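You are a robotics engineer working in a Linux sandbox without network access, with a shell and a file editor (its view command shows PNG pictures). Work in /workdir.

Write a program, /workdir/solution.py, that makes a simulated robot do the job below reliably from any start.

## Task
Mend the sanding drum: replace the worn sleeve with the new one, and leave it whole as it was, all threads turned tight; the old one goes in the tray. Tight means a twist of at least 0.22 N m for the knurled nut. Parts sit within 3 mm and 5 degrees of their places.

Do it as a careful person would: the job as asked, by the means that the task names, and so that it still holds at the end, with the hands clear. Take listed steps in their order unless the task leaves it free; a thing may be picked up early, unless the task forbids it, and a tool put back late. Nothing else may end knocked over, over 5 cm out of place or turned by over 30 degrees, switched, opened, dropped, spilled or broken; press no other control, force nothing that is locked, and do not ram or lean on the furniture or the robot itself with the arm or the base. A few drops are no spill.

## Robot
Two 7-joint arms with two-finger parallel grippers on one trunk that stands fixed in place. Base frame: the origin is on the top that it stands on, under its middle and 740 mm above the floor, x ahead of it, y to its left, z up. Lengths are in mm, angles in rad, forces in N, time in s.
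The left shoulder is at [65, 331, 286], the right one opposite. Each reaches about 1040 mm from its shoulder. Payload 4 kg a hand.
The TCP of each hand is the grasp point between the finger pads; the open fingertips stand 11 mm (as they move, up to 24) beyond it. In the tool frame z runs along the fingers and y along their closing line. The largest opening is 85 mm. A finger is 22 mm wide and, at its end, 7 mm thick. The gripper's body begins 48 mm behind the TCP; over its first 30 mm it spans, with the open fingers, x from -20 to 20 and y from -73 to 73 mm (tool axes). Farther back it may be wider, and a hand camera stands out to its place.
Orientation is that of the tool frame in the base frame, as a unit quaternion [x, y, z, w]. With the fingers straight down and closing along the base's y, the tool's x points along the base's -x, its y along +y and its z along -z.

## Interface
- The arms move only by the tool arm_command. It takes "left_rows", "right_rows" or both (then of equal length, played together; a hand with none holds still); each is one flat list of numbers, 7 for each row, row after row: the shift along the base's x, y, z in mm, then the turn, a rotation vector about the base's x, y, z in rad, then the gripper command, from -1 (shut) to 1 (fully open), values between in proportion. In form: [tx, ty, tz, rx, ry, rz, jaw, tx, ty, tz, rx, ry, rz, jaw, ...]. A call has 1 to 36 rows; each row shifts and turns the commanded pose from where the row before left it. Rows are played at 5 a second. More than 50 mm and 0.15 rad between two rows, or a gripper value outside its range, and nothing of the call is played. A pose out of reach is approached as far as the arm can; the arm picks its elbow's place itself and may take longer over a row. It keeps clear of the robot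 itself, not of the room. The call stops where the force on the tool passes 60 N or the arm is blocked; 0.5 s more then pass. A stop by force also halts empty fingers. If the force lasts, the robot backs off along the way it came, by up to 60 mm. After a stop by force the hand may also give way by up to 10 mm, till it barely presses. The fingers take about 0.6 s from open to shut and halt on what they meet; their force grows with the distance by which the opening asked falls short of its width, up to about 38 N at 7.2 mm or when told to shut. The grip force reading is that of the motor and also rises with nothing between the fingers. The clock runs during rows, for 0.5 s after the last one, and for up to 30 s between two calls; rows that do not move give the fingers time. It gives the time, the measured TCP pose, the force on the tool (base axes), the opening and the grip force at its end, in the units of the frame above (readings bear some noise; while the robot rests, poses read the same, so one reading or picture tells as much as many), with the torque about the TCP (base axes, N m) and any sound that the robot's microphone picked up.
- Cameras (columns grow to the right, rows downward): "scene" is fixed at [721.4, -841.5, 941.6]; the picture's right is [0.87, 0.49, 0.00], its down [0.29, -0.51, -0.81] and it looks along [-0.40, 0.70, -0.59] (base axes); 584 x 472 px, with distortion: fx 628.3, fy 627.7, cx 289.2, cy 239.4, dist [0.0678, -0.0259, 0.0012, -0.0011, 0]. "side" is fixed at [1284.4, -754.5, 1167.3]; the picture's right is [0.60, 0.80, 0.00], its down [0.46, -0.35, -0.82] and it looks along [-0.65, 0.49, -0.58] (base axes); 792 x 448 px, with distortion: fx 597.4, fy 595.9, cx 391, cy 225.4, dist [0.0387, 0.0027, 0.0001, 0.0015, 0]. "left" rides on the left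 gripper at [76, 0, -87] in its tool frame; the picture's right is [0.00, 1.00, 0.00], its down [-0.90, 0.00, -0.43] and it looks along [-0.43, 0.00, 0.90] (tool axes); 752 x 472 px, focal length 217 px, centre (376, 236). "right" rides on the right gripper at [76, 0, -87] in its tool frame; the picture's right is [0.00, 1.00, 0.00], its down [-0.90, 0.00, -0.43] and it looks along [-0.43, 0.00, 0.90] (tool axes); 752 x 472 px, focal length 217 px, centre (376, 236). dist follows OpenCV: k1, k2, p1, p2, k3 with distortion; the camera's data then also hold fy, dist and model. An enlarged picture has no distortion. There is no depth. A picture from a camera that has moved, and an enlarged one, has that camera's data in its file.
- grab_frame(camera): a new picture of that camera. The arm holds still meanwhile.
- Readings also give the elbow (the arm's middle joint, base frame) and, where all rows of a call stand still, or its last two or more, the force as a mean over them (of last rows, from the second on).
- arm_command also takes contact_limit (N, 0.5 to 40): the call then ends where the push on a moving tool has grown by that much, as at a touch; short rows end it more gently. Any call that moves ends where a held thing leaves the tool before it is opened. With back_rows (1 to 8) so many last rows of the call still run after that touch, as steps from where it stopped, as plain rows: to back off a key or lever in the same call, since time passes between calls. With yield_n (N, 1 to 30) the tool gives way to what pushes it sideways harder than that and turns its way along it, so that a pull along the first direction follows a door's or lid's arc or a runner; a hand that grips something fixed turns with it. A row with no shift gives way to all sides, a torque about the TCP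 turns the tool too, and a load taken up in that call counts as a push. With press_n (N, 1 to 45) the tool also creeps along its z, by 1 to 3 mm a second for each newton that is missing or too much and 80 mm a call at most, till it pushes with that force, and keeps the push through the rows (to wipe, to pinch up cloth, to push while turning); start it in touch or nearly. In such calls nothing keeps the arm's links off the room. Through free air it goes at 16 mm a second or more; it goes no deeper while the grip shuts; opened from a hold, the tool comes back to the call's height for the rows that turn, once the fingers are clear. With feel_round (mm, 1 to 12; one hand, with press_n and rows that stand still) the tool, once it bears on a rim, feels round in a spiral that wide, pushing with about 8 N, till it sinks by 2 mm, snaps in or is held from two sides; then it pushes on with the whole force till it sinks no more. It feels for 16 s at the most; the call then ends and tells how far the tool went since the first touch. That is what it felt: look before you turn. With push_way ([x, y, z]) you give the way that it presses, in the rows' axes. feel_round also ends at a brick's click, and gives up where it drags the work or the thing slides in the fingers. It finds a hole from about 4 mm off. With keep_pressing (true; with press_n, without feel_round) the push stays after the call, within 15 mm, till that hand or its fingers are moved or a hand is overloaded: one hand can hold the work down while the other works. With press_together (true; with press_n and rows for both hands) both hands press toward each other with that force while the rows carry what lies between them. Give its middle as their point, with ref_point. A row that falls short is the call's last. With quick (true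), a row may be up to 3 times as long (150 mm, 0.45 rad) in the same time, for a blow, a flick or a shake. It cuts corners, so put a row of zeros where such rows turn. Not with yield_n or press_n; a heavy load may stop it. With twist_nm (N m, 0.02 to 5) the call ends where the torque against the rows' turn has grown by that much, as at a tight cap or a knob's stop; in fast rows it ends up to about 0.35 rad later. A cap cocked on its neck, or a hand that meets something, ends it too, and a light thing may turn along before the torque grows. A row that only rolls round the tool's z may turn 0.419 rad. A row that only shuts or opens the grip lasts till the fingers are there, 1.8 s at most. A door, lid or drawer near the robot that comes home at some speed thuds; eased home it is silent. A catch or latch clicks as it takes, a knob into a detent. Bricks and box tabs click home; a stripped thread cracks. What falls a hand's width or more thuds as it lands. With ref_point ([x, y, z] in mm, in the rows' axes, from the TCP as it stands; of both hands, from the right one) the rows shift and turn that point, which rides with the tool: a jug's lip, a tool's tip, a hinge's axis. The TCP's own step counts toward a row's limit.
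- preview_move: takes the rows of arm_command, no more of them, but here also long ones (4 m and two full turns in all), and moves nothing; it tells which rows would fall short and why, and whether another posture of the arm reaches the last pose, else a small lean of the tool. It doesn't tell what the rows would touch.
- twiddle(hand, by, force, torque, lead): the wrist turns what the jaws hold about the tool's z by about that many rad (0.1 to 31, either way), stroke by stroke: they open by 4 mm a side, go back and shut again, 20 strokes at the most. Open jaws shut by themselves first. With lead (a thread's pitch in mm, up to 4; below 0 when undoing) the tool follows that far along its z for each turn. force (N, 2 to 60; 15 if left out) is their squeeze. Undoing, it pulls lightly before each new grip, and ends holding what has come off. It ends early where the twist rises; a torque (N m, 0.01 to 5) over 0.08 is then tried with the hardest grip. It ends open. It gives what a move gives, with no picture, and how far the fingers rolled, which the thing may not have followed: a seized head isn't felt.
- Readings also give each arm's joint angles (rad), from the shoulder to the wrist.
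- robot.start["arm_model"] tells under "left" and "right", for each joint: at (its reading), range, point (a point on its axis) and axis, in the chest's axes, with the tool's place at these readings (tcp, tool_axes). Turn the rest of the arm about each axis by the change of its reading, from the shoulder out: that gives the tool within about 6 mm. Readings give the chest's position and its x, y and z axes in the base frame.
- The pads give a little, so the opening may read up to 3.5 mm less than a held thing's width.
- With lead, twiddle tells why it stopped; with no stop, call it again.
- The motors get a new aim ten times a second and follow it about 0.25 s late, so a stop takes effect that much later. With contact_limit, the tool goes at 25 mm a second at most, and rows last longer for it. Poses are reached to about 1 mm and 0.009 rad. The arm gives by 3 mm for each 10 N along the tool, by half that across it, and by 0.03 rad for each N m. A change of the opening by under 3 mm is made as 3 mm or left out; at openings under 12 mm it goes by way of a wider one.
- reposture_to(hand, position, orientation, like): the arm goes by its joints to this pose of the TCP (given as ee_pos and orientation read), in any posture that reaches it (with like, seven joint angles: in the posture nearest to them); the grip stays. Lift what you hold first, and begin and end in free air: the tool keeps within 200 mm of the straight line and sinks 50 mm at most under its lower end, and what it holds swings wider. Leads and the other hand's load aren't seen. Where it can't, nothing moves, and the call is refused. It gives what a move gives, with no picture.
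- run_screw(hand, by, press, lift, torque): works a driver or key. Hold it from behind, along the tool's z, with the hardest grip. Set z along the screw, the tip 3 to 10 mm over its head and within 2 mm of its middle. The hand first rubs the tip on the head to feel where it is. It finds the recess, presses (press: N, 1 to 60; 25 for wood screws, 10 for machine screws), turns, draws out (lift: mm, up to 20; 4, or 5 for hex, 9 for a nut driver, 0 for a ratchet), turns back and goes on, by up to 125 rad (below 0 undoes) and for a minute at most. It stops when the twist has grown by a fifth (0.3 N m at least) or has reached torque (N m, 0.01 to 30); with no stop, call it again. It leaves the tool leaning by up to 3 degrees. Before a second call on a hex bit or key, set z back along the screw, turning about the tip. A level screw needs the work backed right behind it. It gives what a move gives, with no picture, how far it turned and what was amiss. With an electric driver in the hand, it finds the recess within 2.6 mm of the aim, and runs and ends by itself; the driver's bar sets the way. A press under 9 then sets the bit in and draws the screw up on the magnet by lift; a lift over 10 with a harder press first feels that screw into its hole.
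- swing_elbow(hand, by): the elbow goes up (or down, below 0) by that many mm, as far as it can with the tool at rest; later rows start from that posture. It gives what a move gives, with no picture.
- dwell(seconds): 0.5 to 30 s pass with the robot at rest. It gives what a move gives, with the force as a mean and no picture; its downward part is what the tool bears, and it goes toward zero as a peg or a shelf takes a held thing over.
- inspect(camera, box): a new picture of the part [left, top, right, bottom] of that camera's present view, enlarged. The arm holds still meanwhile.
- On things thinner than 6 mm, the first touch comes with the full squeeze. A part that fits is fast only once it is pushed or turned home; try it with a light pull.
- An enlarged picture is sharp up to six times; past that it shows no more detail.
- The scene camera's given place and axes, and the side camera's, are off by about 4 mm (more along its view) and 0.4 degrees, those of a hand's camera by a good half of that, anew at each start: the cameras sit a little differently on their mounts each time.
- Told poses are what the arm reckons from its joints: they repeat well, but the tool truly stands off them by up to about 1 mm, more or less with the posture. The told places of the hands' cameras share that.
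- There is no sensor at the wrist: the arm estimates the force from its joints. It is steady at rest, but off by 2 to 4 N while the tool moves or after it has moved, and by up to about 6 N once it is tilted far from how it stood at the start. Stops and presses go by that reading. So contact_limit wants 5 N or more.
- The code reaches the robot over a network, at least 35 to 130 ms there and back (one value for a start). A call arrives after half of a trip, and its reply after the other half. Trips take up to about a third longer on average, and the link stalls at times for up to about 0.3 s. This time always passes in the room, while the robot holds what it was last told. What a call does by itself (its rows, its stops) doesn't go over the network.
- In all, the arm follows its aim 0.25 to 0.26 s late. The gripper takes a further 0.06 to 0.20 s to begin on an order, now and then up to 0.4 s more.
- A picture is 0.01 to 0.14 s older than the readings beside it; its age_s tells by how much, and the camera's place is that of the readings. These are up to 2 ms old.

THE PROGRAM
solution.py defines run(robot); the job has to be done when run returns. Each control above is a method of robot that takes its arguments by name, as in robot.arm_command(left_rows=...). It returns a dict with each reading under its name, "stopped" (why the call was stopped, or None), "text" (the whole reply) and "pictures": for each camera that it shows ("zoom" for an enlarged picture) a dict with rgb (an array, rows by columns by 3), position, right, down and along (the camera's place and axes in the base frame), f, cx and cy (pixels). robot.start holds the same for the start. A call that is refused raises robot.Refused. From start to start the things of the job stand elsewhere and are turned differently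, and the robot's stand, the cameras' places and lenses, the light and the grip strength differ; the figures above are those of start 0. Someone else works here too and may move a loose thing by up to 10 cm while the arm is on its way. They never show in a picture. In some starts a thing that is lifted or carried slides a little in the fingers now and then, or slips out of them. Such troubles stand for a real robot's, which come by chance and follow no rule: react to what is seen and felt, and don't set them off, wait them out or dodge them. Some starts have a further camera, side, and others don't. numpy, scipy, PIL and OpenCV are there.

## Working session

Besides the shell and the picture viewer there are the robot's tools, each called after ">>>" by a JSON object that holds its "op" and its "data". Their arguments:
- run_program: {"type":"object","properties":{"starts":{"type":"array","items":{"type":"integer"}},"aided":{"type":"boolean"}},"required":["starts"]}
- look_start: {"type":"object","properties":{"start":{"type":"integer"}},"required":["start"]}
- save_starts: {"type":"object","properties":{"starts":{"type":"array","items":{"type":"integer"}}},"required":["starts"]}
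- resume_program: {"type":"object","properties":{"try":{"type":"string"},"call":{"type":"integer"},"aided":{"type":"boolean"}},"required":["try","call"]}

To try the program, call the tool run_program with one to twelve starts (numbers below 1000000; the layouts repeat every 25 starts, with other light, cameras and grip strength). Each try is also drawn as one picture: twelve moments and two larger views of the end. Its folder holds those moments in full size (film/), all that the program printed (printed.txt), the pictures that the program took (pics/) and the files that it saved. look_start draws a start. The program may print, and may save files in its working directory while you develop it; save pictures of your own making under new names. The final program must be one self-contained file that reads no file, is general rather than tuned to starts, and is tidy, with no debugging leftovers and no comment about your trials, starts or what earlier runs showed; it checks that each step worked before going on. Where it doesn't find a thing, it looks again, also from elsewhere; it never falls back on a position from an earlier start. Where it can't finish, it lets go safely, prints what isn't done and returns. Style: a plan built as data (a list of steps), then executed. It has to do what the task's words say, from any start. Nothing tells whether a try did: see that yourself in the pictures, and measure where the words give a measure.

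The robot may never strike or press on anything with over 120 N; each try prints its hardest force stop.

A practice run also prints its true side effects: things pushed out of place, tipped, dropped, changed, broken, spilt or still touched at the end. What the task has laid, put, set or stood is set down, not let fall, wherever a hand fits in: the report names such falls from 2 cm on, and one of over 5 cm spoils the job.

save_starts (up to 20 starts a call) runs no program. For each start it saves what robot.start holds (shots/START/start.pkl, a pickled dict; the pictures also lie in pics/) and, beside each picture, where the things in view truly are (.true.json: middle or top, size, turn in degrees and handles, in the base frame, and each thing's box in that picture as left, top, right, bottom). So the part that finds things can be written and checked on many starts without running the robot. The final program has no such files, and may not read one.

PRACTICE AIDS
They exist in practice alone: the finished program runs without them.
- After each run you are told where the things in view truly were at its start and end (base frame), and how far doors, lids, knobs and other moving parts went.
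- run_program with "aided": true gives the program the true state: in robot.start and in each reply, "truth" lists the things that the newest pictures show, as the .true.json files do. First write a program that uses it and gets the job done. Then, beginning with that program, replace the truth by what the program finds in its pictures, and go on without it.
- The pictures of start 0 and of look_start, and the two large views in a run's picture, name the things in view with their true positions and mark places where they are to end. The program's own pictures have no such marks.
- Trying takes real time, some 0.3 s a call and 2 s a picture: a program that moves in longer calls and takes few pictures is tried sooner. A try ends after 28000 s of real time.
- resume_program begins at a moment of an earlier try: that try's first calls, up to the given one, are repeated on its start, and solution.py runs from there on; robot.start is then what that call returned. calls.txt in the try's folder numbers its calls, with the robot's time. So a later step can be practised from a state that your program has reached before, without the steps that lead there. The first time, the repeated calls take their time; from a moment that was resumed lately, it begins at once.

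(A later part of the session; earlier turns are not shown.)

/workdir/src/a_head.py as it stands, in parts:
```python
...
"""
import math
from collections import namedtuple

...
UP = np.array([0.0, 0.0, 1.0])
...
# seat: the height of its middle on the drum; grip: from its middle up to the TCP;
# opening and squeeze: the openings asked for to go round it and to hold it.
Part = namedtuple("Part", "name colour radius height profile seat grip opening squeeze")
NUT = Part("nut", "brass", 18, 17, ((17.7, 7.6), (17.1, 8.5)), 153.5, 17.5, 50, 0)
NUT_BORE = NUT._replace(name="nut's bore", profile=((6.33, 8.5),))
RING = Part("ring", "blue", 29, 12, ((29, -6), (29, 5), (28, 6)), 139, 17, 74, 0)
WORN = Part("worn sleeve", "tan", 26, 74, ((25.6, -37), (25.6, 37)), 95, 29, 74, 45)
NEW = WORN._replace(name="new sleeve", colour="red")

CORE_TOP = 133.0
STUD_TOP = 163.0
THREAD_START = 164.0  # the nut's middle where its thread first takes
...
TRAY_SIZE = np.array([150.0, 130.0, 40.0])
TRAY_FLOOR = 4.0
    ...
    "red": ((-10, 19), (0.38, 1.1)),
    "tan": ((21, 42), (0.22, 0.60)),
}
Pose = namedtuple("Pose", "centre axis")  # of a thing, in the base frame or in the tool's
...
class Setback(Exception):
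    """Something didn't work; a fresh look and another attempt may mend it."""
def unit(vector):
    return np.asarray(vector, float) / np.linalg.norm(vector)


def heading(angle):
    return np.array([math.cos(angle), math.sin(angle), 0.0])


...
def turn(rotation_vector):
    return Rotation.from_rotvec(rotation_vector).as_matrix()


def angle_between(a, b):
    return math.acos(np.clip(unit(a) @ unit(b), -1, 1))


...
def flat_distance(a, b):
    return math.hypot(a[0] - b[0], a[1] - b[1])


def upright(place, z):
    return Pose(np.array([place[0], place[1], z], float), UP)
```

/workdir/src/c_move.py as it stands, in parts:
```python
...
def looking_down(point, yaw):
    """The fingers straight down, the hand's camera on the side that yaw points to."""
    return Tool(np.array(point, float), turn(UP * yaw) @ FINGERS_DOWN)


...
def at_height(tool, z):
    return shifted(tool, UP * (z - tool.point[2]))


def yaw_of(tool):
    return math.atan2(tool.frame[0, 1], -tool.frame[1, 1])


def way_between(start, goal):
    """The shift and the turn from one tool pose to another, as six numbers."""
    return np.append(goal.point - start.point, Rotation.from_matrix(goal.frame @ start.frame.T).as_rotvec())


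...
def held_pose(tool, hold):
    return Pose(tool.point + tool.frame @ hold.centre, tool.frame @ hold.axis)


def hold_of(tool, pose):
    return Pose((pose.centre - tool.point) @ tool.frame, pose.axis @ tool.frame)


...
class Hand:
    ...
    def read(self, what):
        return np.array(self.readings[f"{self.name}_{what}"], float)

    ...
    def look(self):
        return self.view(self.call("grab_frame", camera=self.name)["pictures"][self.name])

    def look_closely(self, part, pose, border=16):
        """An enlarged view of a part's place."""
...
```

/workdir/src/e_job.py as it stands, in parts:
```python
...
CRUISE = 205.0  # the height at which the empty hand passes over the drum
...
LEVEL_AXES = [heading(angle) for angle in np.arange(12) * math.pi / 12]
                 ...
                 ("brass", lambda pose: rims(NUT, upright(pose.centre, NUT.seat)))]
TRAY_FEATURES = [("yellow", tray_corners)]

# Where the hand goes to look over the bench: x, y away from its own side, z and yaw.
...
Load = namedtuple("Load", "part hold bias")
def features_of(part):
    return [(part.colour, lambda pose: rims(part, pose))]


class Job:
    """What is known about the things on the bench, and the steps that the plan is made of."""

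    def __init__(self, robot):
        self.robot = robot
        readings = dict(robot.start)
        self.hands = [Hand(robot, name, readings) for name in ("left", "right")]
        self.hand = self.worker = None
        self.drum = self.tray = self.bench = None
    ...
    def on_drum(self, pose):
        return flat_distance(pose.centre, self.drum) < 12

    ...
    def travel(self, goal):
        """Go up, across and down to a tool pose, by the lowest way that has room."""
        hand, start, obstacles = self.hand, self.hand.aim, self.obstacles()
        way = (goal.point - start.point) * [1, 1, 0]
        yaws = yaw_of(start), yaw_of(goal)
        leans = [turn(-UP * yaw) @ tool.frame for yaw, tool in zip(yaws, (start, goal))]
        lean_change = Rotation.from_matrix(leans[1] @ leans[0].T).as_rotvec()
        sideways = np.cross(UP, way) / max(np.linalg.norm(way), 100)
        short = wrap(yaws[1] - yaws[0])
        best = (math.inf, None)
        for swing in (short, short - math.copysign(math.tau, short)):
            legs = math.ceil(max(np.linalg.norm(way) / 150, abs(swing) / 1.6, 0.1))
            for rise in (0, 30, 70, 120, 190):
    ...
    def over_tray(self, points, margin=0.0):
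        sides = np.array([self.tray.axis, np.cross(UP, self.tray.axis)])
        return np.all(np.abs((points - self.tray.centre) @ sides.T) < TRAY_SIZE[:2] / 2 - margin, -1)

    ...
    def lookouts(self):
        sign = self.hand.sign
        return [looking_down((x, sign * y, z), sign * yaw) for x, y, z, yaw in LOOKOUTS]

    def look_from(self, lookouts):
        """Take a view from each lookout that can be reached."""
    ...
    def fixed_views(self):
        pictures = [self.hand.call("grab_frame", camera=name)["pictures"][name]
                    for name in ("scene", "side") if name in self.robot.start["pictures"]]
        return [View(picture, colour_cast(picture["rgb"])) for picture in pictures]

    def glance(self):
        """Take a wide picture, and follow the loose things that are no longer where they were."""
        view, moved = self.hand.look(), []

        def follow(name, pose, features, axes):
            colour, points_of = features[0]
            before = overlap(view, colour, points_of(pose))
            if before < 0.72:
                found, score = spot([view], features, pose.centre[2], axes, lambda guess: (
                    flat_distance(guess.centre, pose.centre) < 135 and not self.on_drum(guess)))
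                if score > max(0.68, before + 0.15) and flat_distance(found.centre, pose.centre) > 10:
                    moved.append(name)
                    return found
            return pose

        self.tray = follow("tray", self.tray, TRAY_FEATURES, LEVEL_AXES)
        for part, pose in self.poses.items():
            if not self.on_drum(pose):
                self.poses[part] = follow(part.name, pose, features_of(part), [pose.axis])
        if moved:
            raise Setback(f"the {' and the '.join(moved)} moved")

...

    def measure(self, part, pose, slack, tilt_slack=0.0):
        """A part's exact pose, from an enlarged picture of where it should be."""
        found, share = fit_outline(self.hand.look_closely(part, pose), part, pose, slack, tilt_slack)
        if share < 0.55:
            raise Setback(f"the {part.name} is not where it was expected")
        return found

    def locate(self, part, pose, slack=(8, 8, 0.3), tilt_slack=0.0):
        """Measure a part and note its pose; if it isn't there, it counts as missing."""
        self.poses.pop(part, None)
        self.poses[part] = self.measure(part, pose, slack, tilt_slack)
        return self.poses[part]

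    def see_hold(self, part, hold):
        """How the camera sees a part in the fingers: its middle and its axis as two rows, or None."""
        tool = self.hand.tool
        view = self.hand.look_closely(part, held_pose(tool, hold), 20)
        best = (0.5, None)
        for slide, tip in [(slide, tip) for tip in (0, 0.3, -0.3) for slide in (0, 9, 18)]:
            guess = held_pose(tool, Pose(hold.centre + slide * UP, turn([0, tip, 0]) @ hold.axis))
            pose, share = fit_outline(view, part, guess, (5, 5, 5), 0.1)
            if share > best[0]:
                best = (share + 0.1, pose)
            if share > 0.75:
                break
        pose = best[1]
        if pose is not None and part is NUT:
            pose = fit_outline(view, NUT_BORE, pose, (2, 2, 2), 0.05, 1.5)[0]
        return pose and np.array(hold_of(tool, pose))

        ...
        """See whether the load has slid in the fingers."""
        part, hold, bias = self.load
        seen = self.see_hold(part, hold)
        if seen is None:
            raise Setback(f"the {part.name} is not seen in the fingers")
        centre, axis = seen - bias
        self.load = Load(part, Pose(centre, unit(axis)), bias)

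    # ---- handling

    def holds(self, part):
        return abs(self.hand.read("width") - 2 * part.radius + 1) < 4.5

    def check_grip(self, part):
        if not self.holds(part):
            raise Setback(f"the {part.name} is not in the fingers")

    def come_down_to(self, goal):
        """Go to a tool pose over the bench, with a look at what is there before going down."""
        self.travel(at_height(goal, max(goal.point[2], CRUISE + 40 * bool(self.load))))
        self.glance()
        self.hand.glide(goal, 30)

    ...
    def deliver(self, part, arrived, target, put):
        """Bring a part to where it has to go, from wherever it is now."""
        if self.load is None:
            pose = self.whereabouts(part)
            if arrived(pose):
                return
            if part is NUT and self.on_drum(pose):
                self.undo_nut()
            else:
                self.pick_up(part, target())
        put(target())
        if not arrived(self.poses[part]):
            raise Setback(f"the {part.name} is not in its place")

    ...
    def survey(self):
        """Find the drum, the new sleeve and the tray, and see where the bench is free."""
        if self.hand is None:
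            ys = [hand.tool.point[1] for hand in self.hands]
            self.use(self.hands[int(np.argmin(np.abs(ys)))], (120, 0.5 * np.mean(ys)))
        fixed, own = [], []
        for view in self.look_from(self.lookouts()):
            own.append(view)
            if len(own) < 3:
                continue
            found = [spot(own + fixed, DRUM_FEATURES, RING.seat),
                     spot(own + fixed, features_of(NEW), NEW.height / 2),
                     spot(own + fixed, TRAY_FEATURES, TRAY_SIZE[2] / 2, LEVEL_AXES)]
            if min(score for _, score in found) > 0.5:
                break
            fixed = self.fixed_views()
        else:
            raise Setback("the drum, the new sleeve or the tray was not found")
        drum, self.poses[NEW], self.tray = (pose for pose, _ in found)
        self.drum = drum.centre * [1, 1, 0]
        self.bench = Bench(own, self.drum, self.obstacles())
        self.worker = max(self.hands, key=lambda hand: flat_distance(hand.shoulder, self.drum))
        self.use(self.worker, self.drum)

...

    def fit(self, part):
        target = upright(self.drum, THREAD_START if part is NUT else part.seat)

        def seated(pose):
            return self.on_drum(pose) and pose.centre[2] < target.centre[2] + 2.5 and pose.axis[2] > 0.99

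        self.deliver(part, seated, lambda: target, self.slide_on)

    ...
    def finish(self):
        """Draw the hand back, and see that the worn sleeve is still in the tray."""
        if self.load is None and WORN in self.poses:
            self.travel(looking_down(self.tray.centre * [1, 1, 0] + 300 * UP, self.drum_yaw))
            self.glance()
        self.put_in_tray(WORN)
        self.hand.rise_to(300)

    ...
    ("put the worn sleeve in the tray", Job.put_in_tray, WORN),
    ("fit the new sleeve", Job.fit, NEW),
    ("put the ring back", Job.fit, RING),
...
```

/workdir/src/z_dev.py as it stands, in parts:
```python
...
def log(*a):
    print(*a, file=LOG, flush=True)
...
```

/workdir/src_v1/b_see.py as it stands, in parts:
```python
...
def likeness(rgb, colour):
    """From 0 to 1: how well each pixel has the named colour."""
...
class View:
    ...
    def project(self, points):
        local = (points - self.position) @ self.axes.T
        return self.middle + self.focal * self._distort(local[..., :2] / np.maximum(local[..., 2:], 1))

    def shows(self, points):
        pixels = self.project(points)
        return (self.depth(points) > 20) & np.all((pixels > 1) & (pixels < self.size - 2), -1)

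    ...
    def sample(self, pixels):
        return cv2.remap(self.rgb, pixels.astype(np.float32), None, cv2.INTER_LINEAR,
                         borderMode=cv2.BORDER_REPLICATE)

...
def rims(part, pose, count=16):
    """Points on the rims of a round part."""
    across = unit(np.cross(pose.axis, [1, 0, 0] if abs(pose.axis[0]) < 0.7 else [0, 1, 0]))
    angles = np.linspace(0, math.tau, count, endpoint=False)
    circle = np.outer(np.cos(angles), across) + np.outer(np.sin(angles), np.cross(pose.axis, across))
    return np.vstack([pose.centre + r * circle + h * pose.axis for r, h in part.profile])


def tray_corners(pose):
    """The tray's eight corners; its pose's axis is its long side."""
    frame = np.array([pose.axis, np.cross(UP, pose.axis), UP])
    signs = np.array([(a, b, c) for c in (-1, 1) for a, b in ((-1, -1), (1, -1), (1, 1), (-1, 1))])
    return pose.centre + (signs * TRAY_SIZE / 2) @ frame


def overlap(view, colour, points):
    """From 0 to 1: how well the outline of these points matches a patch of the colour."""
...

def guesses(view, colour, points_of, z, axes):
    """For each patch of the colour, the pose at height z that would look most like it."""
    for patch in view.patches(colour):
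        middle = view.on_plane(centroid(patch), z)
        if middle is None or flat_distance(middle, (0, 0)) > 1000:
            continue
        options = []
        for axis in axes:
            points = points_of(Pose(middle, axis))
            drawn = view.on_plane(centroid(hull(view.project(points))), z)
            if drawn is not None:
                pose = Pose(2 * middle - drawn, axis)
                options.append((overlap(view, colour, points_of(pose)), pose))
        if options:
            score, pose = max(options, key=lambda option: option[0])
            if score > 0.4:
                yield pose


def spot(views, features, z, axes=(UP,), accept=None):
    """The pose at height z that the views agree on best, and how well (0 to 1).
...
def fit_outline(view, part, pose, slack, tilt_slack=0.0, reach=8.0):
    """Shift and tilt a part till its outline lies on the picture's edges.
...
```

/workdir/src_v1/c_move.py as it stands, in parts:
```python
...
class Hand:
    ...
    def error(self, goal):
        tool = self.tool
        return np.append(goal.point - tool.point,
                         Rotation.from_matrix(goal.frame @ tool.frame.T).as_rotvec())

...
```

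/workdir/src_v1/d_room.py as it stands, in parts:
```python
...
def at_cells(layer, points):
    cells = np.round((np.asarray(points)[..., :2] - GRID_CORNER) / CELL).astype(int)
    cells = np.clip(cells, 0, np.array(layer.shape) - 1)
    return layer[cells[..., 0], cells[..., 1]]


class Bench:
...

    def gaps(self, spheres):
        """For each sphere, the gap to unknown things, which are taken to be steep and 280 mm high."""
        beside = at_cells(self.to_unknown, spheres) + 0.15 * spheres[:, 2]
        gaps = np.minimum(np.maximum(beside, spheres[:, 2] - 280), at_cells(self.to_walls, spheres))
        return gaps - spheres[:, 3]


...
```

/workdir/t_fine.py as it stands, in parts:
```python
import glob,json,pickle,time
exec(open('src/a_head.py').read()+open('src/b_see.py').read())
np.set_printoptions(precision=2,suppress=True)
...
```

```bash
cd /workdir && python - <<'E'
def sub(f,a,b,n=1):
    s=open(f).read()
    assert s.count(a)>=1,(f,a)
    open(f,'w').write(s.replace(a,b) if n==0 else s.replace(a,b,n))
A,B,C,D,E='src/a_head.py','src/b_see.py','src/c_move.py','src/d_room.py','src/e_job.py'
sub(A,'''95, 29, 74, 45)''','''95, 29, 74, 48.5)''')
sub(A,'''# opening and squeeze: the openings asked for to go round it and to hold it.''','''# opening and squeeze: the openings asked for to go round it and to hold it.  A sleeve is
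# held lightly, since it would go oval in a hard grip and pinch the loose rubber core.''')
sub(A,'''    "tan": ((21, 42), (0.22, 0.60)),''','''    "tan": ((21, 42), (0.22, 0.74)),
    "bench": ((200, 228), (0.14, 0.40)),''')
sub(B,'''def guesses(''','''def vacated(view, colour, points):
    """Whether the bare bench shows where a thing with this outline should be."""
    middle = points.mean(0)
    inside = np.vstack([middle + share * (points - middle) for share in (0.4, 0.8)])
    bare = view.shows(inside) & (likeness(view.sample(view.project(inside)[None]), "bench")[0] > 0.5)
    return bare.mean() > 0.2 and overlap(view, colour, points) < 0.72


def guesses(''')
s=open(E).read()
a=s.index('    def glance(self):'); b=s.index('    def measure(self')
s=s[:a]+'''    def search(self, name, sighting):
        """Look from more and more places, first from where the hand is, till the views agree on a pose."""
        here, views = self.hand.aim, []
        near = [looking_down(at_height(here, 300).point, yaw_of(here) + side) for side in (0, 1.1, -1.1)]
        far = sorted(self.lookouts(), key=lambda lookout: flat_distance(lookout.point, here.point))
        for view in self.look_from(near + far):
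            views += [view, *self.fixed_views()] if len(views) == 3 else [view]
            if len(views) > 1:
                pose, score = sighting(views)
                if score > 0.76 - 0.02 * len(views):
                    return pose
        raise Setback(f"the {name} was not found")

    def best_sighting(self, part, views):
        """The pose that the views agree on best, of those that a part can come to rest in."""
        others = [pose for pose in self.poses.values() if not self.on_drum(pose)]

        def on_bench(pose):
            return (self.bench.is_open(pose.centre) and flat_distance(pose.centre, self.drum) > 35
                    and all(flat_distance(pose.centre, other.centre) > 25 for other in others))

        on_top = (CORE_TOP if part.height > 30 else STUD_TOP) + part.height / 2
        ways = [(part.height / 2, [UP], on_bench), (part.radius, LEVEL_AXES, on_bench)]
        ways += [(z, [UP], self.on_drum) for z in (part.seat, (part.seat + on_top) / 2, on_top)]
        return max((spot(views, features_of(part), *way) for way in ways), key=lambda found: found[1])

    def whereabouts(self, part):
        """A part's pose; one that has gone missing is looked for."""
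        if part not in self.poses:
            pose = self.search(part.name, lambda views: self.best_sighting(part, views))
            if self.on_drum(pose):
                self.travel(looking_down(self.drum + max(CRUISE, pose.centre[2] + 80) * UP, self.drum_yaw))
                return self.locate(part, upright(self.drum, pose.centre[2]), (3, 3, 12), 0.1)
            self.poses[part] = Pose(pose.centre + TRAY_FLOOR * self.over_tray(pose.centre) * UP, pose.axis)
        return self.poses[part]

    def follow_changes(self, view):
        """Find those loose things again whose places a view shows to be empty."""
        before = {"tray": self.tray, **{part.name: pose for part, pose in self.poses.items()}}
        after = {}
        if vacated(view, "yellow", tray_corners(self.tray)):
            after["tray"] = self.tray = self.search("tray", sight_tray)
        for part, pose in list(self.poses.items()):
            if not self.on_drum(pose) and vacated(view, part.colour, rims(part, pose)):
                del self.poses[part]
                after[part.name] = self.whereabouts(part)
        for name, pose in after.items():
            if flat_distance(pose.centre, before[name].centre) > 10:
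                raise Setback(f"the {name} has moved")

'''+s[b:]
a=s.index('    def see_hold(self'); b=s.index('    # ---- handling')
s=s[:a]+'''    def see_hold(self, part, hold, slips=((0, 0),)):
        """How the camera sees a part in the fingers: its middle and its axis as two rows, or None.

        slips are the guesses, in turn, of how far it has slid and tipped.
        """
        tool = self.hand.tool
        view = self.hand.look_closely(part, held_pose(tool, hold), 20)
        best, pose = 0.5, None
        for slide, tip in slips:
            guess = held_pose(tool, Pose(hold.centre + slide * UP, turn([0, tip, 0]) @ hold.axis))
            found, share = fit_outline(view, part, guess, (5, 5, 5), 0.1)
            if share > best:
                best, pose = share + 0.1, found
            if share > 0.75:
                break
        if pose and part is NUT:
            pose = fit_outline(view, NUT_BORE, pose, (2, 2, 2), 0.05, 1.5)[0]
        return pose and np.array(hold_of(tool, pose))

    def measure_hold(self):
        """See whether the load has slid in the fingers by more than the camera's own error."""
        part, hold, bias = self.load
        seen = self.see_hold(part, hold, [(slide, tip) for tip in (0, 0.3, -0.3) for slide in (0, 9, 18)])
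        if seen is None:
            raise Setback(f"the {part.name} is not seen in the fingers")
        centre, axis = seen - bias
        if np.linalg.norm(centre - hold.centre) > 0.6 + part.height / 60 or angle_between(axis, hold.axis) > 0.045:
            self.load = Load(part, Pose(centre, unit(axis)), bias)

'''+s[b:]
open(E,'w').write(s)
sub(E,'''        self.travel(at_height(goal, max(goal.point[2], CRUISE + 40 * bool(self.load))))
        self.glance()
''','''        above = at_height(goal, max(goal.point[2], CRUISE + 40 * bool(self.load)))
        self.travel(above)
        self.follow_changes(self.hand.look())
        if self.hand.aim is not above:
            self.travel(above)
''')
sub(E,'''        if self.hand.aim is not above:
            self.travel(above)
''','''        self.travel(above)
''')
sub(E,'''        way = (goal.point - start.point) * [1, 1, 0]
''','''        if np.abs(way_between(start, goal)).max() < 1e-3:
            return
        way = (goal.point - start.point) * [1, 1, 0]
''')
sub(E,'''TRAY_FEATURES = [("yellow", tray_corners)]
''','')
sub(E,'''class Job:''','''def sight_tray(views):
    return spot(views, [("yellow", tray_corners)], TRAY_SIZE[2] / 2, LEVEL_AXES)


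class Job:''')
sub(E,'''spot(own + fixed, TRAY_FEATURES, TRAY_SIZE[2] / 2, LEVEL_AXES)]''','''sight_tray(own + fixed)]''')
sub(E,'''        if self.load is None and WORN in self.poses:
            self.travel(looking_down(self.tray.centre * [1, 1, 0] + 300 * UP, self.drum_yaw))
            self.glance()
''','''        if self.load is None:
            nearest = sorted(self.lookouts(), key=lambda lookout: flat_distance(lookout.point, self.tray.centre))
            for view in itertools.islice(self.look_from(nearest), 1):
                self.follow_changes(view)
''')
sub(A,'import math\n','import itertools\nimport math\n')
sub(E,'''    def fit(self, part):''','''    def check_core(self):
        """See that the black core still hides the bright flange that it stands on."""
        self.travel(looking_down(self.drum + CRUISE * UP, self.drum_yaw))
        view = self.hand.look_closely(WORN, upright(self.drum, WORN.seat))
        fan = np.array([heading(self.drum_yaw + angle) for angle in np.linspace(-0.7, 0.7, 9)])
        inner, outer = (np.median(view.sample(view.project(self.drum + FLANGE_TOP * UP + r * fan)[None]))
                        for r in (16, 26))
        log('core', inner, outer)
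        if inner > 0.5 * outer and False:
            raise Setback("the rubber core is not on the shaft")

    def fit(self, part):''')
sub(E,'''    ("fit the new sleeve"''','''    ("see that the core has stayed on the shaft", Job.check_core),
    ("fit the new sleeve"''')
sub(A,'CORE_TOP = 133.0\n','FLANGE_TOP = 58.0\nCORE_TOP = 133.0\n')
sub(D,'''    def gaps(self, spheres):''','''    def is_open(self, point):
        """Whether a point is over the bench, and not within some unknown thing."""
        return at_cells(self.to_unknown, point) > -15 and at_cells(self.to_walls, point) > 30

    def gaps(self, spheres):''')
E
./build.sh
```

```text
1352 solution.py
```

>>> {"op": "run_program", "data": {"starts": [1,3,7,13,5,8,10,11,14,16,20,23], "aided": true}}

```text
start 1: the program ran to its end; ended at 476 s after 251 calls; force stops 0; side effects: none; picture: runs/021_start1/film.png
truly, at the start (base frame, mm): new sleeve middle [225.0, 420.0, 37.0], turned -23.0 degrees; guide ring middle [150.0, 180.0, 139.0], turned 90.0 degrees; knurled nut middle [150.0, 180.0, 153.0], turned 90.0 degrees; worn sleeve middle [150.0, 180.0, 95.0], turned 90.0 degrees; tray top [140.0, -90.0, 4.0], turned 90.0 degrees; tray middle [140.0, -90.0, 20.0], turned 90.0 degrees
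truly, at the end (base frame, mm): new sleeve middle [150.0, 180.0, 95.0], turned -23.0 degrees; guide ring middle [150.0, 180.0, 139.0], turned 89.0 degrees; knurled nut middle [150.0, 180.0, 153.0], turned 80.0 degrees; worn sleeve middle [136.0, -87.0, 41.0], turned 75.0 degrees; tray top [140.0, -90.0, 4.0], turned 90.0 degrees; tray middle [140.0, -90.0, 20.0], turned 90.0 degrees
Done: find the drum, the new sleeve and the tray.
Done: measure the drum.
Done: undo the nut.
Done: set the nut aside.
Done: set the ring aside.
Done: put the worn sleeve in the tray.
Done: see that the core has stayed on the shaft.
Done: fit the new sleeve.
Done: put the ring back.
Setback while trying to put the nut back: the nut is not where it was expected.
Done: put the nut back.
Done: tighten the nut.
Done: check the tray and clear the hand away.
drum [150.   180.96   0.  ] yaw 0.0 cam [-0.24  2.05 -0.98] calls 251 clock 476.1 real 559

start 3: the program ran to its end; ended at 251 s after 131 calls; force stops 0; side effects: none; picture: runs/021_start3/film.png
truly, at the start (base frame, mm): new sleeve middle [194.0, -428.0, 37.0], turned -174.0 degrees; guide ring middle [100.0, -130.0, 139.0], turned -90.0 degrees; knurled nut middle [100.0, -130.0, 153.0], turned -90.0 degrees; worn sleeve middle [100.0, -130.0, 95.0], turned -90.0 degrees; tray top [110.0, 140.0, 4.0], turned -90.0 degrees; leaflet middle [350.0, -245.0, 133.0], turned -87.0 degrees
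truly, at the end (base frame, mm): rubber core middle [100.0, -130.0, 96.0], turned -90.0 degrees; new sleeve middle [174.0, -361.0, 37.0], turned -174.0 degrees; guide ring middle [180.0, -242.0, 6.0], turned -75.0 degrees; knurled nut middle [180.0, -20.0, 9.0], turned -63.0 degrees; worn sleeve middle [115.0, 139.0, 41.0], turned -17.0 degrees; tray top [110.0, 140.0, 4.0], turned -90.0 degrees; leaflet middle [350.0, -245.0, 133.0], turned -87.0 degrees
Done: find the drum, the new sleeve and the tray.
Done: measure the drum.
Done: undo the nut.
Done: set the nut aside.
Done: set the ring aside.
Done: put the worn sleeve in the tray.
Done: see that the core has stayed on the shaft.
Setback while trying to fit the new sleeve: the new sleeve is not where it was expected.
Setback while trying to fit the new sleeve: the new sleeve was not found.
Setback while trying to fit the new sleeve: the new sleeve was not found.
Setback while trying to fit the new sleeve: the new sleeve was not found.
Setback while trying to fit the new sleeve: the new sleeve was not found.
Setback while trying to fit the new sleeve: the new sleeve was not found.
Setback while trying to fit the new sleeve: the new sleeve was not found.
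Setback while trying to fit the new sleeve: the new sleeve was not found.
Not done: fit the new sleeve; put the ring back; put the nut back; tighten the nut; check the tray and clear the hand away.
drum [ 100.93 -129.23    0.  ] yaw 0.0 cam [-2.03  0.46 -2.12] calls 131 clock 251.0 real 286

start 7: the program ran to its end; ended at 456 s after 247 calls; force stops 0; side effects: none; picture: runs/021_start7/film.png
truly, at the start (base frame, mm): new sleeve middle [174.0, 213.0, 37.0], turned 0.0 degrees; guide ring middle [100.0, 80.0, 139.0], turned 90.0 degrees; knurled nut middle [100.0, 80.0, 153.0], turned 90.0 degrees; worn sleeve middle [100.0, 80.0, 95.0], turned 90.0 degrees; tray top [90.0, -190.0, 4.0], turned 90.0 degrees
truly, at the end (base frame, mm): new sleeve middle [100.0, 80.0, 95.0], turned 15.0 degrees; guide ring middle [100.0, 80.0, 139.0], turned 38.0 degrees; knurled nut middle [100.0, 80.0, 153.0], turned 23.0 degrees; worn sleeve middle [87.0, -192.0, 41.0], turned -164.0 degrees; tray top [90.0, -190.0, 4.0], turned 90.0 degrees; tray middle [90.0, -190.0, 20.0], turned 90.0 degrees
Done: find the drum, the new sleeve and the tray.
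Done: measure the drum.
Done: undo the nut.
Done: set the nut aside.
Done: set the ring aside.
Done: put the worn sleeve in the tray.
Done: see that the core has stayed on the shaft.
Done: fit the new sleeve.
Done: put the ring back.
Done: put the nut back.
Done: tighten the nut.
Done: check the tray and clear the hand away.
drum [100.12  80.19   0.  ] yaw 0.0 cam [ 0.24 -1.25  0.98] calls 247 clock 455.4 real 549

start 13: the program ran to its end; ended at 567 s after 260 calls; force stops 0; side effects: none; picture: runs/021_start13/film.png
truly, at the start (base frame, mm): new sleeve middle [93.0, 91.0, 37.0], turned 18.0 degrees; guide ring middle [49.0, 191.0, 139.0], turned -135.0 degrees; knurled nut middle [49.0, 191.0, 153.0], turned -135.0 degrees; worn sleeve middle [49.0, 191.0, 95.0], turned -135.0 degrees; tray top [247.0, 375.0, 4.0], turned -135.0 degrees; leaflet middle [328.0, 43.0, 133.0], turned -135.0 degrees; tray middle [247.0, 375.0, 20.0], turned -135.0 degrees
truly, at the end (base frame, mm): new sleeve middle [50.0, 191.0, 95.0], turned 48.0 degrees; guide ring middle [50.0, 191.0, 139.0], turned 126.0 degrees; knurled nut middle [49.0, 191.0, 153.0], turned -164.0 degrees; worn sleeve middle [250.0, 379.0, 41.0], turned -150.0 degrees; tray top [248.0, 375.0, 4.0], turned -135.0 degrees; leaflet middle [328.0, 43.0, 133.0], turned -135.0 degrees; tray middle [248.0, 375.0, 20.0], turned -135.0 degrees
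Done: find the drum, the new sleeve and the tray.
Done: measure the drum.
Done: undo the nut.
Done: set the nut aside.
Done: set the ring aside.
Done: put the worn sleeve in the tray.
Done: see that the core has stayed on the shaft.
Done: fit the new sleeve.
Done: put the ring back.
Setback while trying to put the nut back: the right arm fell short of its aim.
Done: put the nut back.
Done: tighten the nut.
Done: check the tray and clear the hand away.
drum [ 50.14 190.58   0.  ] yaw -2.85 cam [-1.43 -0.11  4.18] calls 260 clock 566.9 real 658

start 5: the program ran to its end; ended at 456 s after 233 calls; force stops 0; side effects: none; picture: runs/021_start5/film.png
truly, at the start (base frame, mm): new sleeve middle [17.0, 201.0, 37.0], turned 167.0 degrees; guide ring middle [100.0, 130.0, 139.0], turned 90.0 degrees; knurled nut middle [100.0, 130.0, 153.0], turned 90.0 degrees; worn sleeve middle [100.0, 130.0, 95.0], turned 90.0 degrees; tray top [90.0, -140.0, 4.0], turned 90.0 degrees
truly, at the end (base frame, mm): new sleeve middle [100.0, 130.0, 95.0], turned 167.0 degrees; guide ring middle [100.0, 130.0, 139.0], turned 37.0 degrees; knurled nut middle [100.0, 130.0, 153.0], turned 100.0 degrees; worn sleeve middle [91.0, -140.0, 41.0], turned 121.0 degrees; tray top [90.0, -140.0, 4.0], turned 90.0 degrees; tray middle [90.0, -140.0, 20.0], turned 90.0 degrees
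Done: find the drum, the new sleeve and the tray.
Done: measure the drum.
Done: undo the nut.
Done: set the nut aside.
Done: set the ring aside.
Done: put the worn sleeve in the tray.
Done: see that the core has stayed on the shaft.
Done: fit the new sleeve.
Done: put the ring back.
Done: put the nut back.
Done: tighten the nut.
Done: check the tray and clear the hand away.
drum [100.63 130.2    0.  ] yaw 0.0 cam [-0.65 -2.78 -3.01] calls 233 clock 455.9 real 549

start 8: the program ran to its end; ended at 421 s after 230 calls; force stops 0; side effects: none; picture: runs/021_start8/film.png
truly, at the start (base frame, mm): new sleeve middle [73.0, 155.0, 37.0], turned -11.0 degrees; guide ring middle [150.0, 80.0, 139.0], turned 90.0 degrees; knurled nut middle [150.0, 80.0, 153.0], turned 90.0 degrees; worn sleeve middle [150.0, 80.0, 95.0], turned 90.0 degrees; tray top [140.0, -190.0, 4.0], turned 90.0 degrees
truly, at the end (base frame, mm): new sleeve middle [150.0, 79.0, 95.0], turned -11.0 degrees; guide ring middle [150.0, 80.0, 139.0], turned 108.0 degrees; knurled nut middle [150.0, 80.0, 153.0], turned 103.0 degrees; worn sleeve middle [140.0, -192.0, 41.0], turned 44.0 degrees; tray top [140.0, -190.0, 4.0], turned 90.0 degrees; tray middle [140.0, -190.0, 20.0], turned 90.0 degrees
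Done: find the drum, the new sleeve and the tray.
Done: measure the drum.
Done: undo the nut.
Done: set the nut aside.
Done: set the ring aside.
Done: put the worn sleeve in the tray.
Done: see that the core has stayed on the shaft.
Done: fit the new sleeve.
Done: put the ring back.
Done: put the nut back.
Done: tighten the nut.
Done: check the tray and clear the hand away.
drum [149.16  79.47   0.  ] yaw 0.0 cam [-1.28 -0.65  1.83] calls 230 clock 421.0 real 517

start 10: the program ran to its end; ended at 275 s after 163 calls; force stops 0; side effects: none; picture: runs/021_start10/film.png
truly, at the start (base frame, mm): new sleeve middle [189.0, -306.0, 37.0], turned -60.0 degrees; guide ring middle [100.0, -130.0, 139.0], turned -90.0 degrees; knurled nut middle [100.0, -130.0, 153.0], turned -90.0 degrees; worn sleeve middle [100.0, -130.0, 95.0], turned -90.0 degrees; tray top [110.0, 140.0, 4.0], turned -90.0 degrees; leaflet middle [351.0, -248.0, 133.0], turned -92.0 degrees
truly, at the end (base frame, mm): new sleeve middle [189.0, -306.0, 37.0], turned -60.0 degrees; guide ring middle [100.0, -130.0, 139.0], turned -90.0 degrees; knurled nut middle [101.0, -127.0, 167.0], turned -66.0 degrees; worn sleeve middle [100.0, -130.0, 95.0], turned -90.0 degrees; tray top [110.0, 140.0, 4.0], turned -90.0 degrees; leaflet middle [351.0, -248.0, 133.0], turned -92.0 degrees; tray middle [110.0, 140.0, 20.0], turned -90.0 degrees
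Done: find the drum, the new sleeve and the tray.
Done: measure the drum.
Setback while trying to undo the nut: the left arm stopped: stopped in row 4 (left hand): the held thing left the tool; the commanded pose is now the measured one.
Setback while trying to undo the nut: the nut is not where it was expected.
Setback while trying to undo the nut: the nut is not where it was expected.
Setback while trying to undo the nut: the nut is not where it was expected.
Setback while trying to undo the nut: the nut is not where it was expected.
Setback while trying to undo the nut: the nut is not where it was expected.
Setback while trying to undo the nut: the nut is not where it was expected.
Setback while trying to undo the nut: the nut is not where it was expected.
Not done: undo the nut; set the nut aside; set the ring aside; put the worn sleeve in the tray; see that the core has stayed on the shaft; fit the new sleeve; put the ring back; put the nut back; tighten the nut; check the tray and clear the hand away.
drum [ 100.18 -129.35    0.  ] yaw 0.0 cam [-1.6   0.17  0.65] calls 163 clock 274.9 real 290

start 11: the program ran to its end; ended at 326 s after 199 calls; force stops 0; side effects: drum nut on the floor; picture: runs/021_start11/film.png
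truly, at the start (base frame, mm): new sleeve middle [-2.0, 199.0, 37.0], turned -100.0 degrees; guide ring middle [150.0, 180.0, 139.0], turned 90.0 degrees; knurled nut middle [150.0, 180.0, 153.0], turned 90.0 degrees; worn sleeve middle [150.0, 180.0, 95.0], turned 90.0 degrees; tray top [140.0, -90.0, 4.0], turned 90.0 degrees
truly, at the end (base frame, mm): rubber core middle [150.0, 180.0, 96.0], turned 92.0 degrees; new sleeve middle [150.0, 180.0, 95.0], turned -100.0 degrees; guide ring middle [219.0, 320.0, 6.0], turned 75.0 degrees; worn sleeve middle [138.0, -86.0, 41.0], turned 94.0 degrees; tray top [140.0, -90.0, 4.0], turned 90.0 degrees
Done: find the drum, the new sleeve and the tray.
Done: measure the drum.
Done: undo the nut.
Setback while trying to set the nut aside: the right arm stopped: stopped (right hand): the held thing left the tool; the commanded pose is now the measured one.
Setback while trying to set the nut aside: the nut was not found.
Done: set the nut aside.
Done: set the ring aside.
Done: put the worn sleeve in the tray.
Done: see that the core has stayed on the shaft.
Done: fit the new sleeve.
Setback while trying to put the ring back: the right arm stopped: stopped in row 4 (right hand): the held thing left the tool; the commanded pose is now the measured one.
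Setback while trying to put the ring back: the ring was not found.
Setback while trying to put the ring back: the ring was not found.
Setback while trying to put the ring back: the ring was not found.
Setback while trying to put the ring back: the ring was not found.
Setback while trying to put the ring back: the ring was not found.
Setback while trying to put the ring back: the ring was not found.
Setback while trying to put the ring back: the ring was not found.
Not done: put the ring back; put the nut back; tighten the nut; check the tray and clear the hand away.
drum [150.48 178.99   0.  ] yaw 0.0 cam [-1.05 -0.95 -2.49] calls 199 clock 325.9 real 371

start 14: the program ran to its end; ended at 484 s after 252 calls; force stops 0; side effects: none; picture: runs/021_start14/film.png
truly, at the start (base frame, mm): new sleeve middle [194.0, -181.0, 37.0], turned -123.0 degrees; guide ring middle [100.0, -130.0, 139.0], turned -90.0 degrees; knurled nut middle [100.0, -130.0, 153.0], turned -90.0 degrees; worn sleeve middle [100.0, -130.0, 95.0], turned -90.0 degrees; tray top [110.0, 140.0, 4.0], turned -90.0 degrees; leaflet middle [443.0, -236.0, 133.0], turned -98.0 degrees
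truly, at the end (base frame, mm): new sleeve middle [100.0, -130.0, 95.0], turned -127.0 degrees; guide ring middle [100.0, -130.0, 139.0], turned -96.0 degrees; knurled nut middle [100.0, -130.0, 153.0], turned -97.0 degrees; worn sleeve middle [106.0, 140.0, 41.0], turned 1.0 degrees; tray top [110.0, 140.0, 4.0], turned -90.0 degrees; tray middle [110.0, 140.0, 20.0], turned -90.0 degrees
Done: find the drum, the new sleeve and the tray.
Done: measure the drum.
Done: undo the nut.
Done: set the nut aside.
Done: set the ring aside.
Done: put the worn sleeve in the tray.
Done: see that the core has stayed on the shaft.
Setback while trying to fit the new sleeve: the new sleeve is not where it was expected.
Done: fit the new sleeve.
Done: put the ring back.
Done: put the nut back.
Done: tighten the nut.
Done: check the tray and clear the hand away.
drum [  99.25 -130.29    0.  ] yaw 0.0 cam [ 2.27  1.61 -0.94] calls 252 clock 484.4 real 585

start 16: the program ran to its end; ended at 437 s after 235 calls; force stops 0; side effects: none; picture: runs/021_start16/film.png
truly, at the start (base frame, mm): new sleeve middle [241.0, 430.0, 37.0], turned -146.0 degrees; guide ring middle [150.0, 180.0, 139.0], turned 90.0 degrees; knurled nut middle [150.0, 180.0, 153.0], turned 90.0 degrees; worn sleeve middle [150.0, 180.0, 95.0], turned 90.0 degrees; tray top [140.0, -90.0, 4.0], turned 90.0 degrees; tray middle [140.0, -90.0, 20.0], turned 90.0 degrees
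truly, at the end (base frame, mm): new sleeve middle [150.0, 180.0, 95.0], turned -146.0 degrees; guide ring middle [150.0, 180.0, 139.0], turned 93.0 degrees; knurled nut middle [150.0, 180.0, 153.0], turned 80.0 degrees; worn sleeve middle [135.0, -92.0, 41.0], turned 62.0 degrees; tray top [140.0, -90.0, 4.0], turned 90.0 degrees; tray middle [140.0, -90.0, 20.0], turned 90.0 degrees
Done: find the drum, the new sleeve and the tray.
Done: measure the drum.
Done: undo the nut.
Done: set the nut aside.
Done: set the ring aside.
Done: put the worn sleeve in the tray.
Done: see that the core has stayed on the shaft.
Done: fit the new sleeve.
Done: put the ring back.
Done: put the nut back.
Done: tighten the nut.
Done: check the tray and clear the hand away.
drum [149.14 179.55   0.  ] yaw 0.0 cam [-0.52 -0.03 -1.47] calls 235 clock 436.9 real 532

start 20: the program ran to its end; ended at 507 s after 255 calls; force stops 0; side effects: none; picture: runs/021_start20/film.png
truly, at the start (base frame, mm): new sleeve middle [192.0, -307.0, 37.0], turned -57.0 degrees; guide ring middle [100.0, -130.0, 139.0], turned -90.0 degrees; knurled nut middle [100.0, -130.0, 153.0], turned -90.0 degrees; worn sleeve middle [100.0, -130.0, 95.0], turned -90.0 degrees; tray top [110.0, 140.0, 4.0], turned -90.0 degrees; leaflet middle [429.0, -247.0, 133.0], turned -109.0 degrees
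truly, at the end (base frame, mm): new sleeve middle [100.0, -130.0, 95.0], turned -57.0 degrees; guide ring middle [100.0, -130.0, 139.0], turned -89.0 degrees; knurled nut middle [100.0, -130.0, 153.0], turned -95.0 degrees; worn sleeve middle [110.0, 140.0, 41.0], turned 1.0 degrees; tray top [110.0, 140.0, 4.0], turned -90.0 degrees; tray middle [110.0, 140.0, 20.0], turned -90.0 degrees
Done: find the drum, the new sleeve and the tray.
Done: measure the drum.
Done: undo the nut.
Done: set the nut aside.
Done: set the ring aside.
Done: put the worn sleeve in the tray.
Done: see that the core has stayed on the shaft.
Done: fit the new sleeve.
Done: put the ring back.
Setback while trying to put the nut back: the nut is not in the fingers.
Done: put the nut back.
Done: tighten the nut.
Done: check the tray and clear the hand away.
drum [  99.06 -129.85    0.  ] yaw 0.0 cam [-0.81  1.14  0.53] calls 255 clock 506.4 real 620

start 23: the program ran to its end; ended at 453 s after 242 calls; force stops 0; side effects: none; picture: runs/021_start23/film.png
truly, at the start (base frame, mm): new sleeve middle [155.0, 30.0, 37.0], turned 105.0 degrees; guide ring middle [100.0, 130.0, 139.0], turned 90.0 degrees; knurled nut middle [100.0, 130.0, 153.0], turned 90.0 degrees; worn sleeve middle [100.0, 130.0, 95.0], turned 90.0 degrees; tray top [90.0, -140.0, 4.0], turned 90.0 degrees
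truly, at the end (base frame, mm): new sleeve middle [100.0, 129.0, 95.0], turned 103.0 degrees; guide ring middle [100.0, 130.0, 139.0], turned 85.0 degrees; knurled nut middle [100.0, 130.0, 153.0], turned 53.0 degrees; worn sleeve middle [89.0, -136.0, 41.0], turned 103.0 degrees; tray top [90.0, -140.0, 4.0], turned 90.0 degrees; tray middle [90.0, -140.0, 20.0], turned 90.0 degrees
Done: find the drum, the new sleeve and the tray.
Done: measure the drum.
Done: undo the nut.
Done: set the nut aside.
Done: set the ring aside.
Done: put the worn sleeve in the tray.
Done: see that the core has stayed on the shaft.
Setback while trying to fit the new sleeve: the new sleeve is not where it was expected.
Done: fit the new sleeve.
Done: put the ring back.
Done: put the nut back.
Done: tighten the nut.
Done: check the tray and clear the hand away.
drum [ 99.81 128.81   0.  ] yaw 0.0 cam [ 3.05  0.75 -3.24] calls 242 clock 453.2 real 576
```

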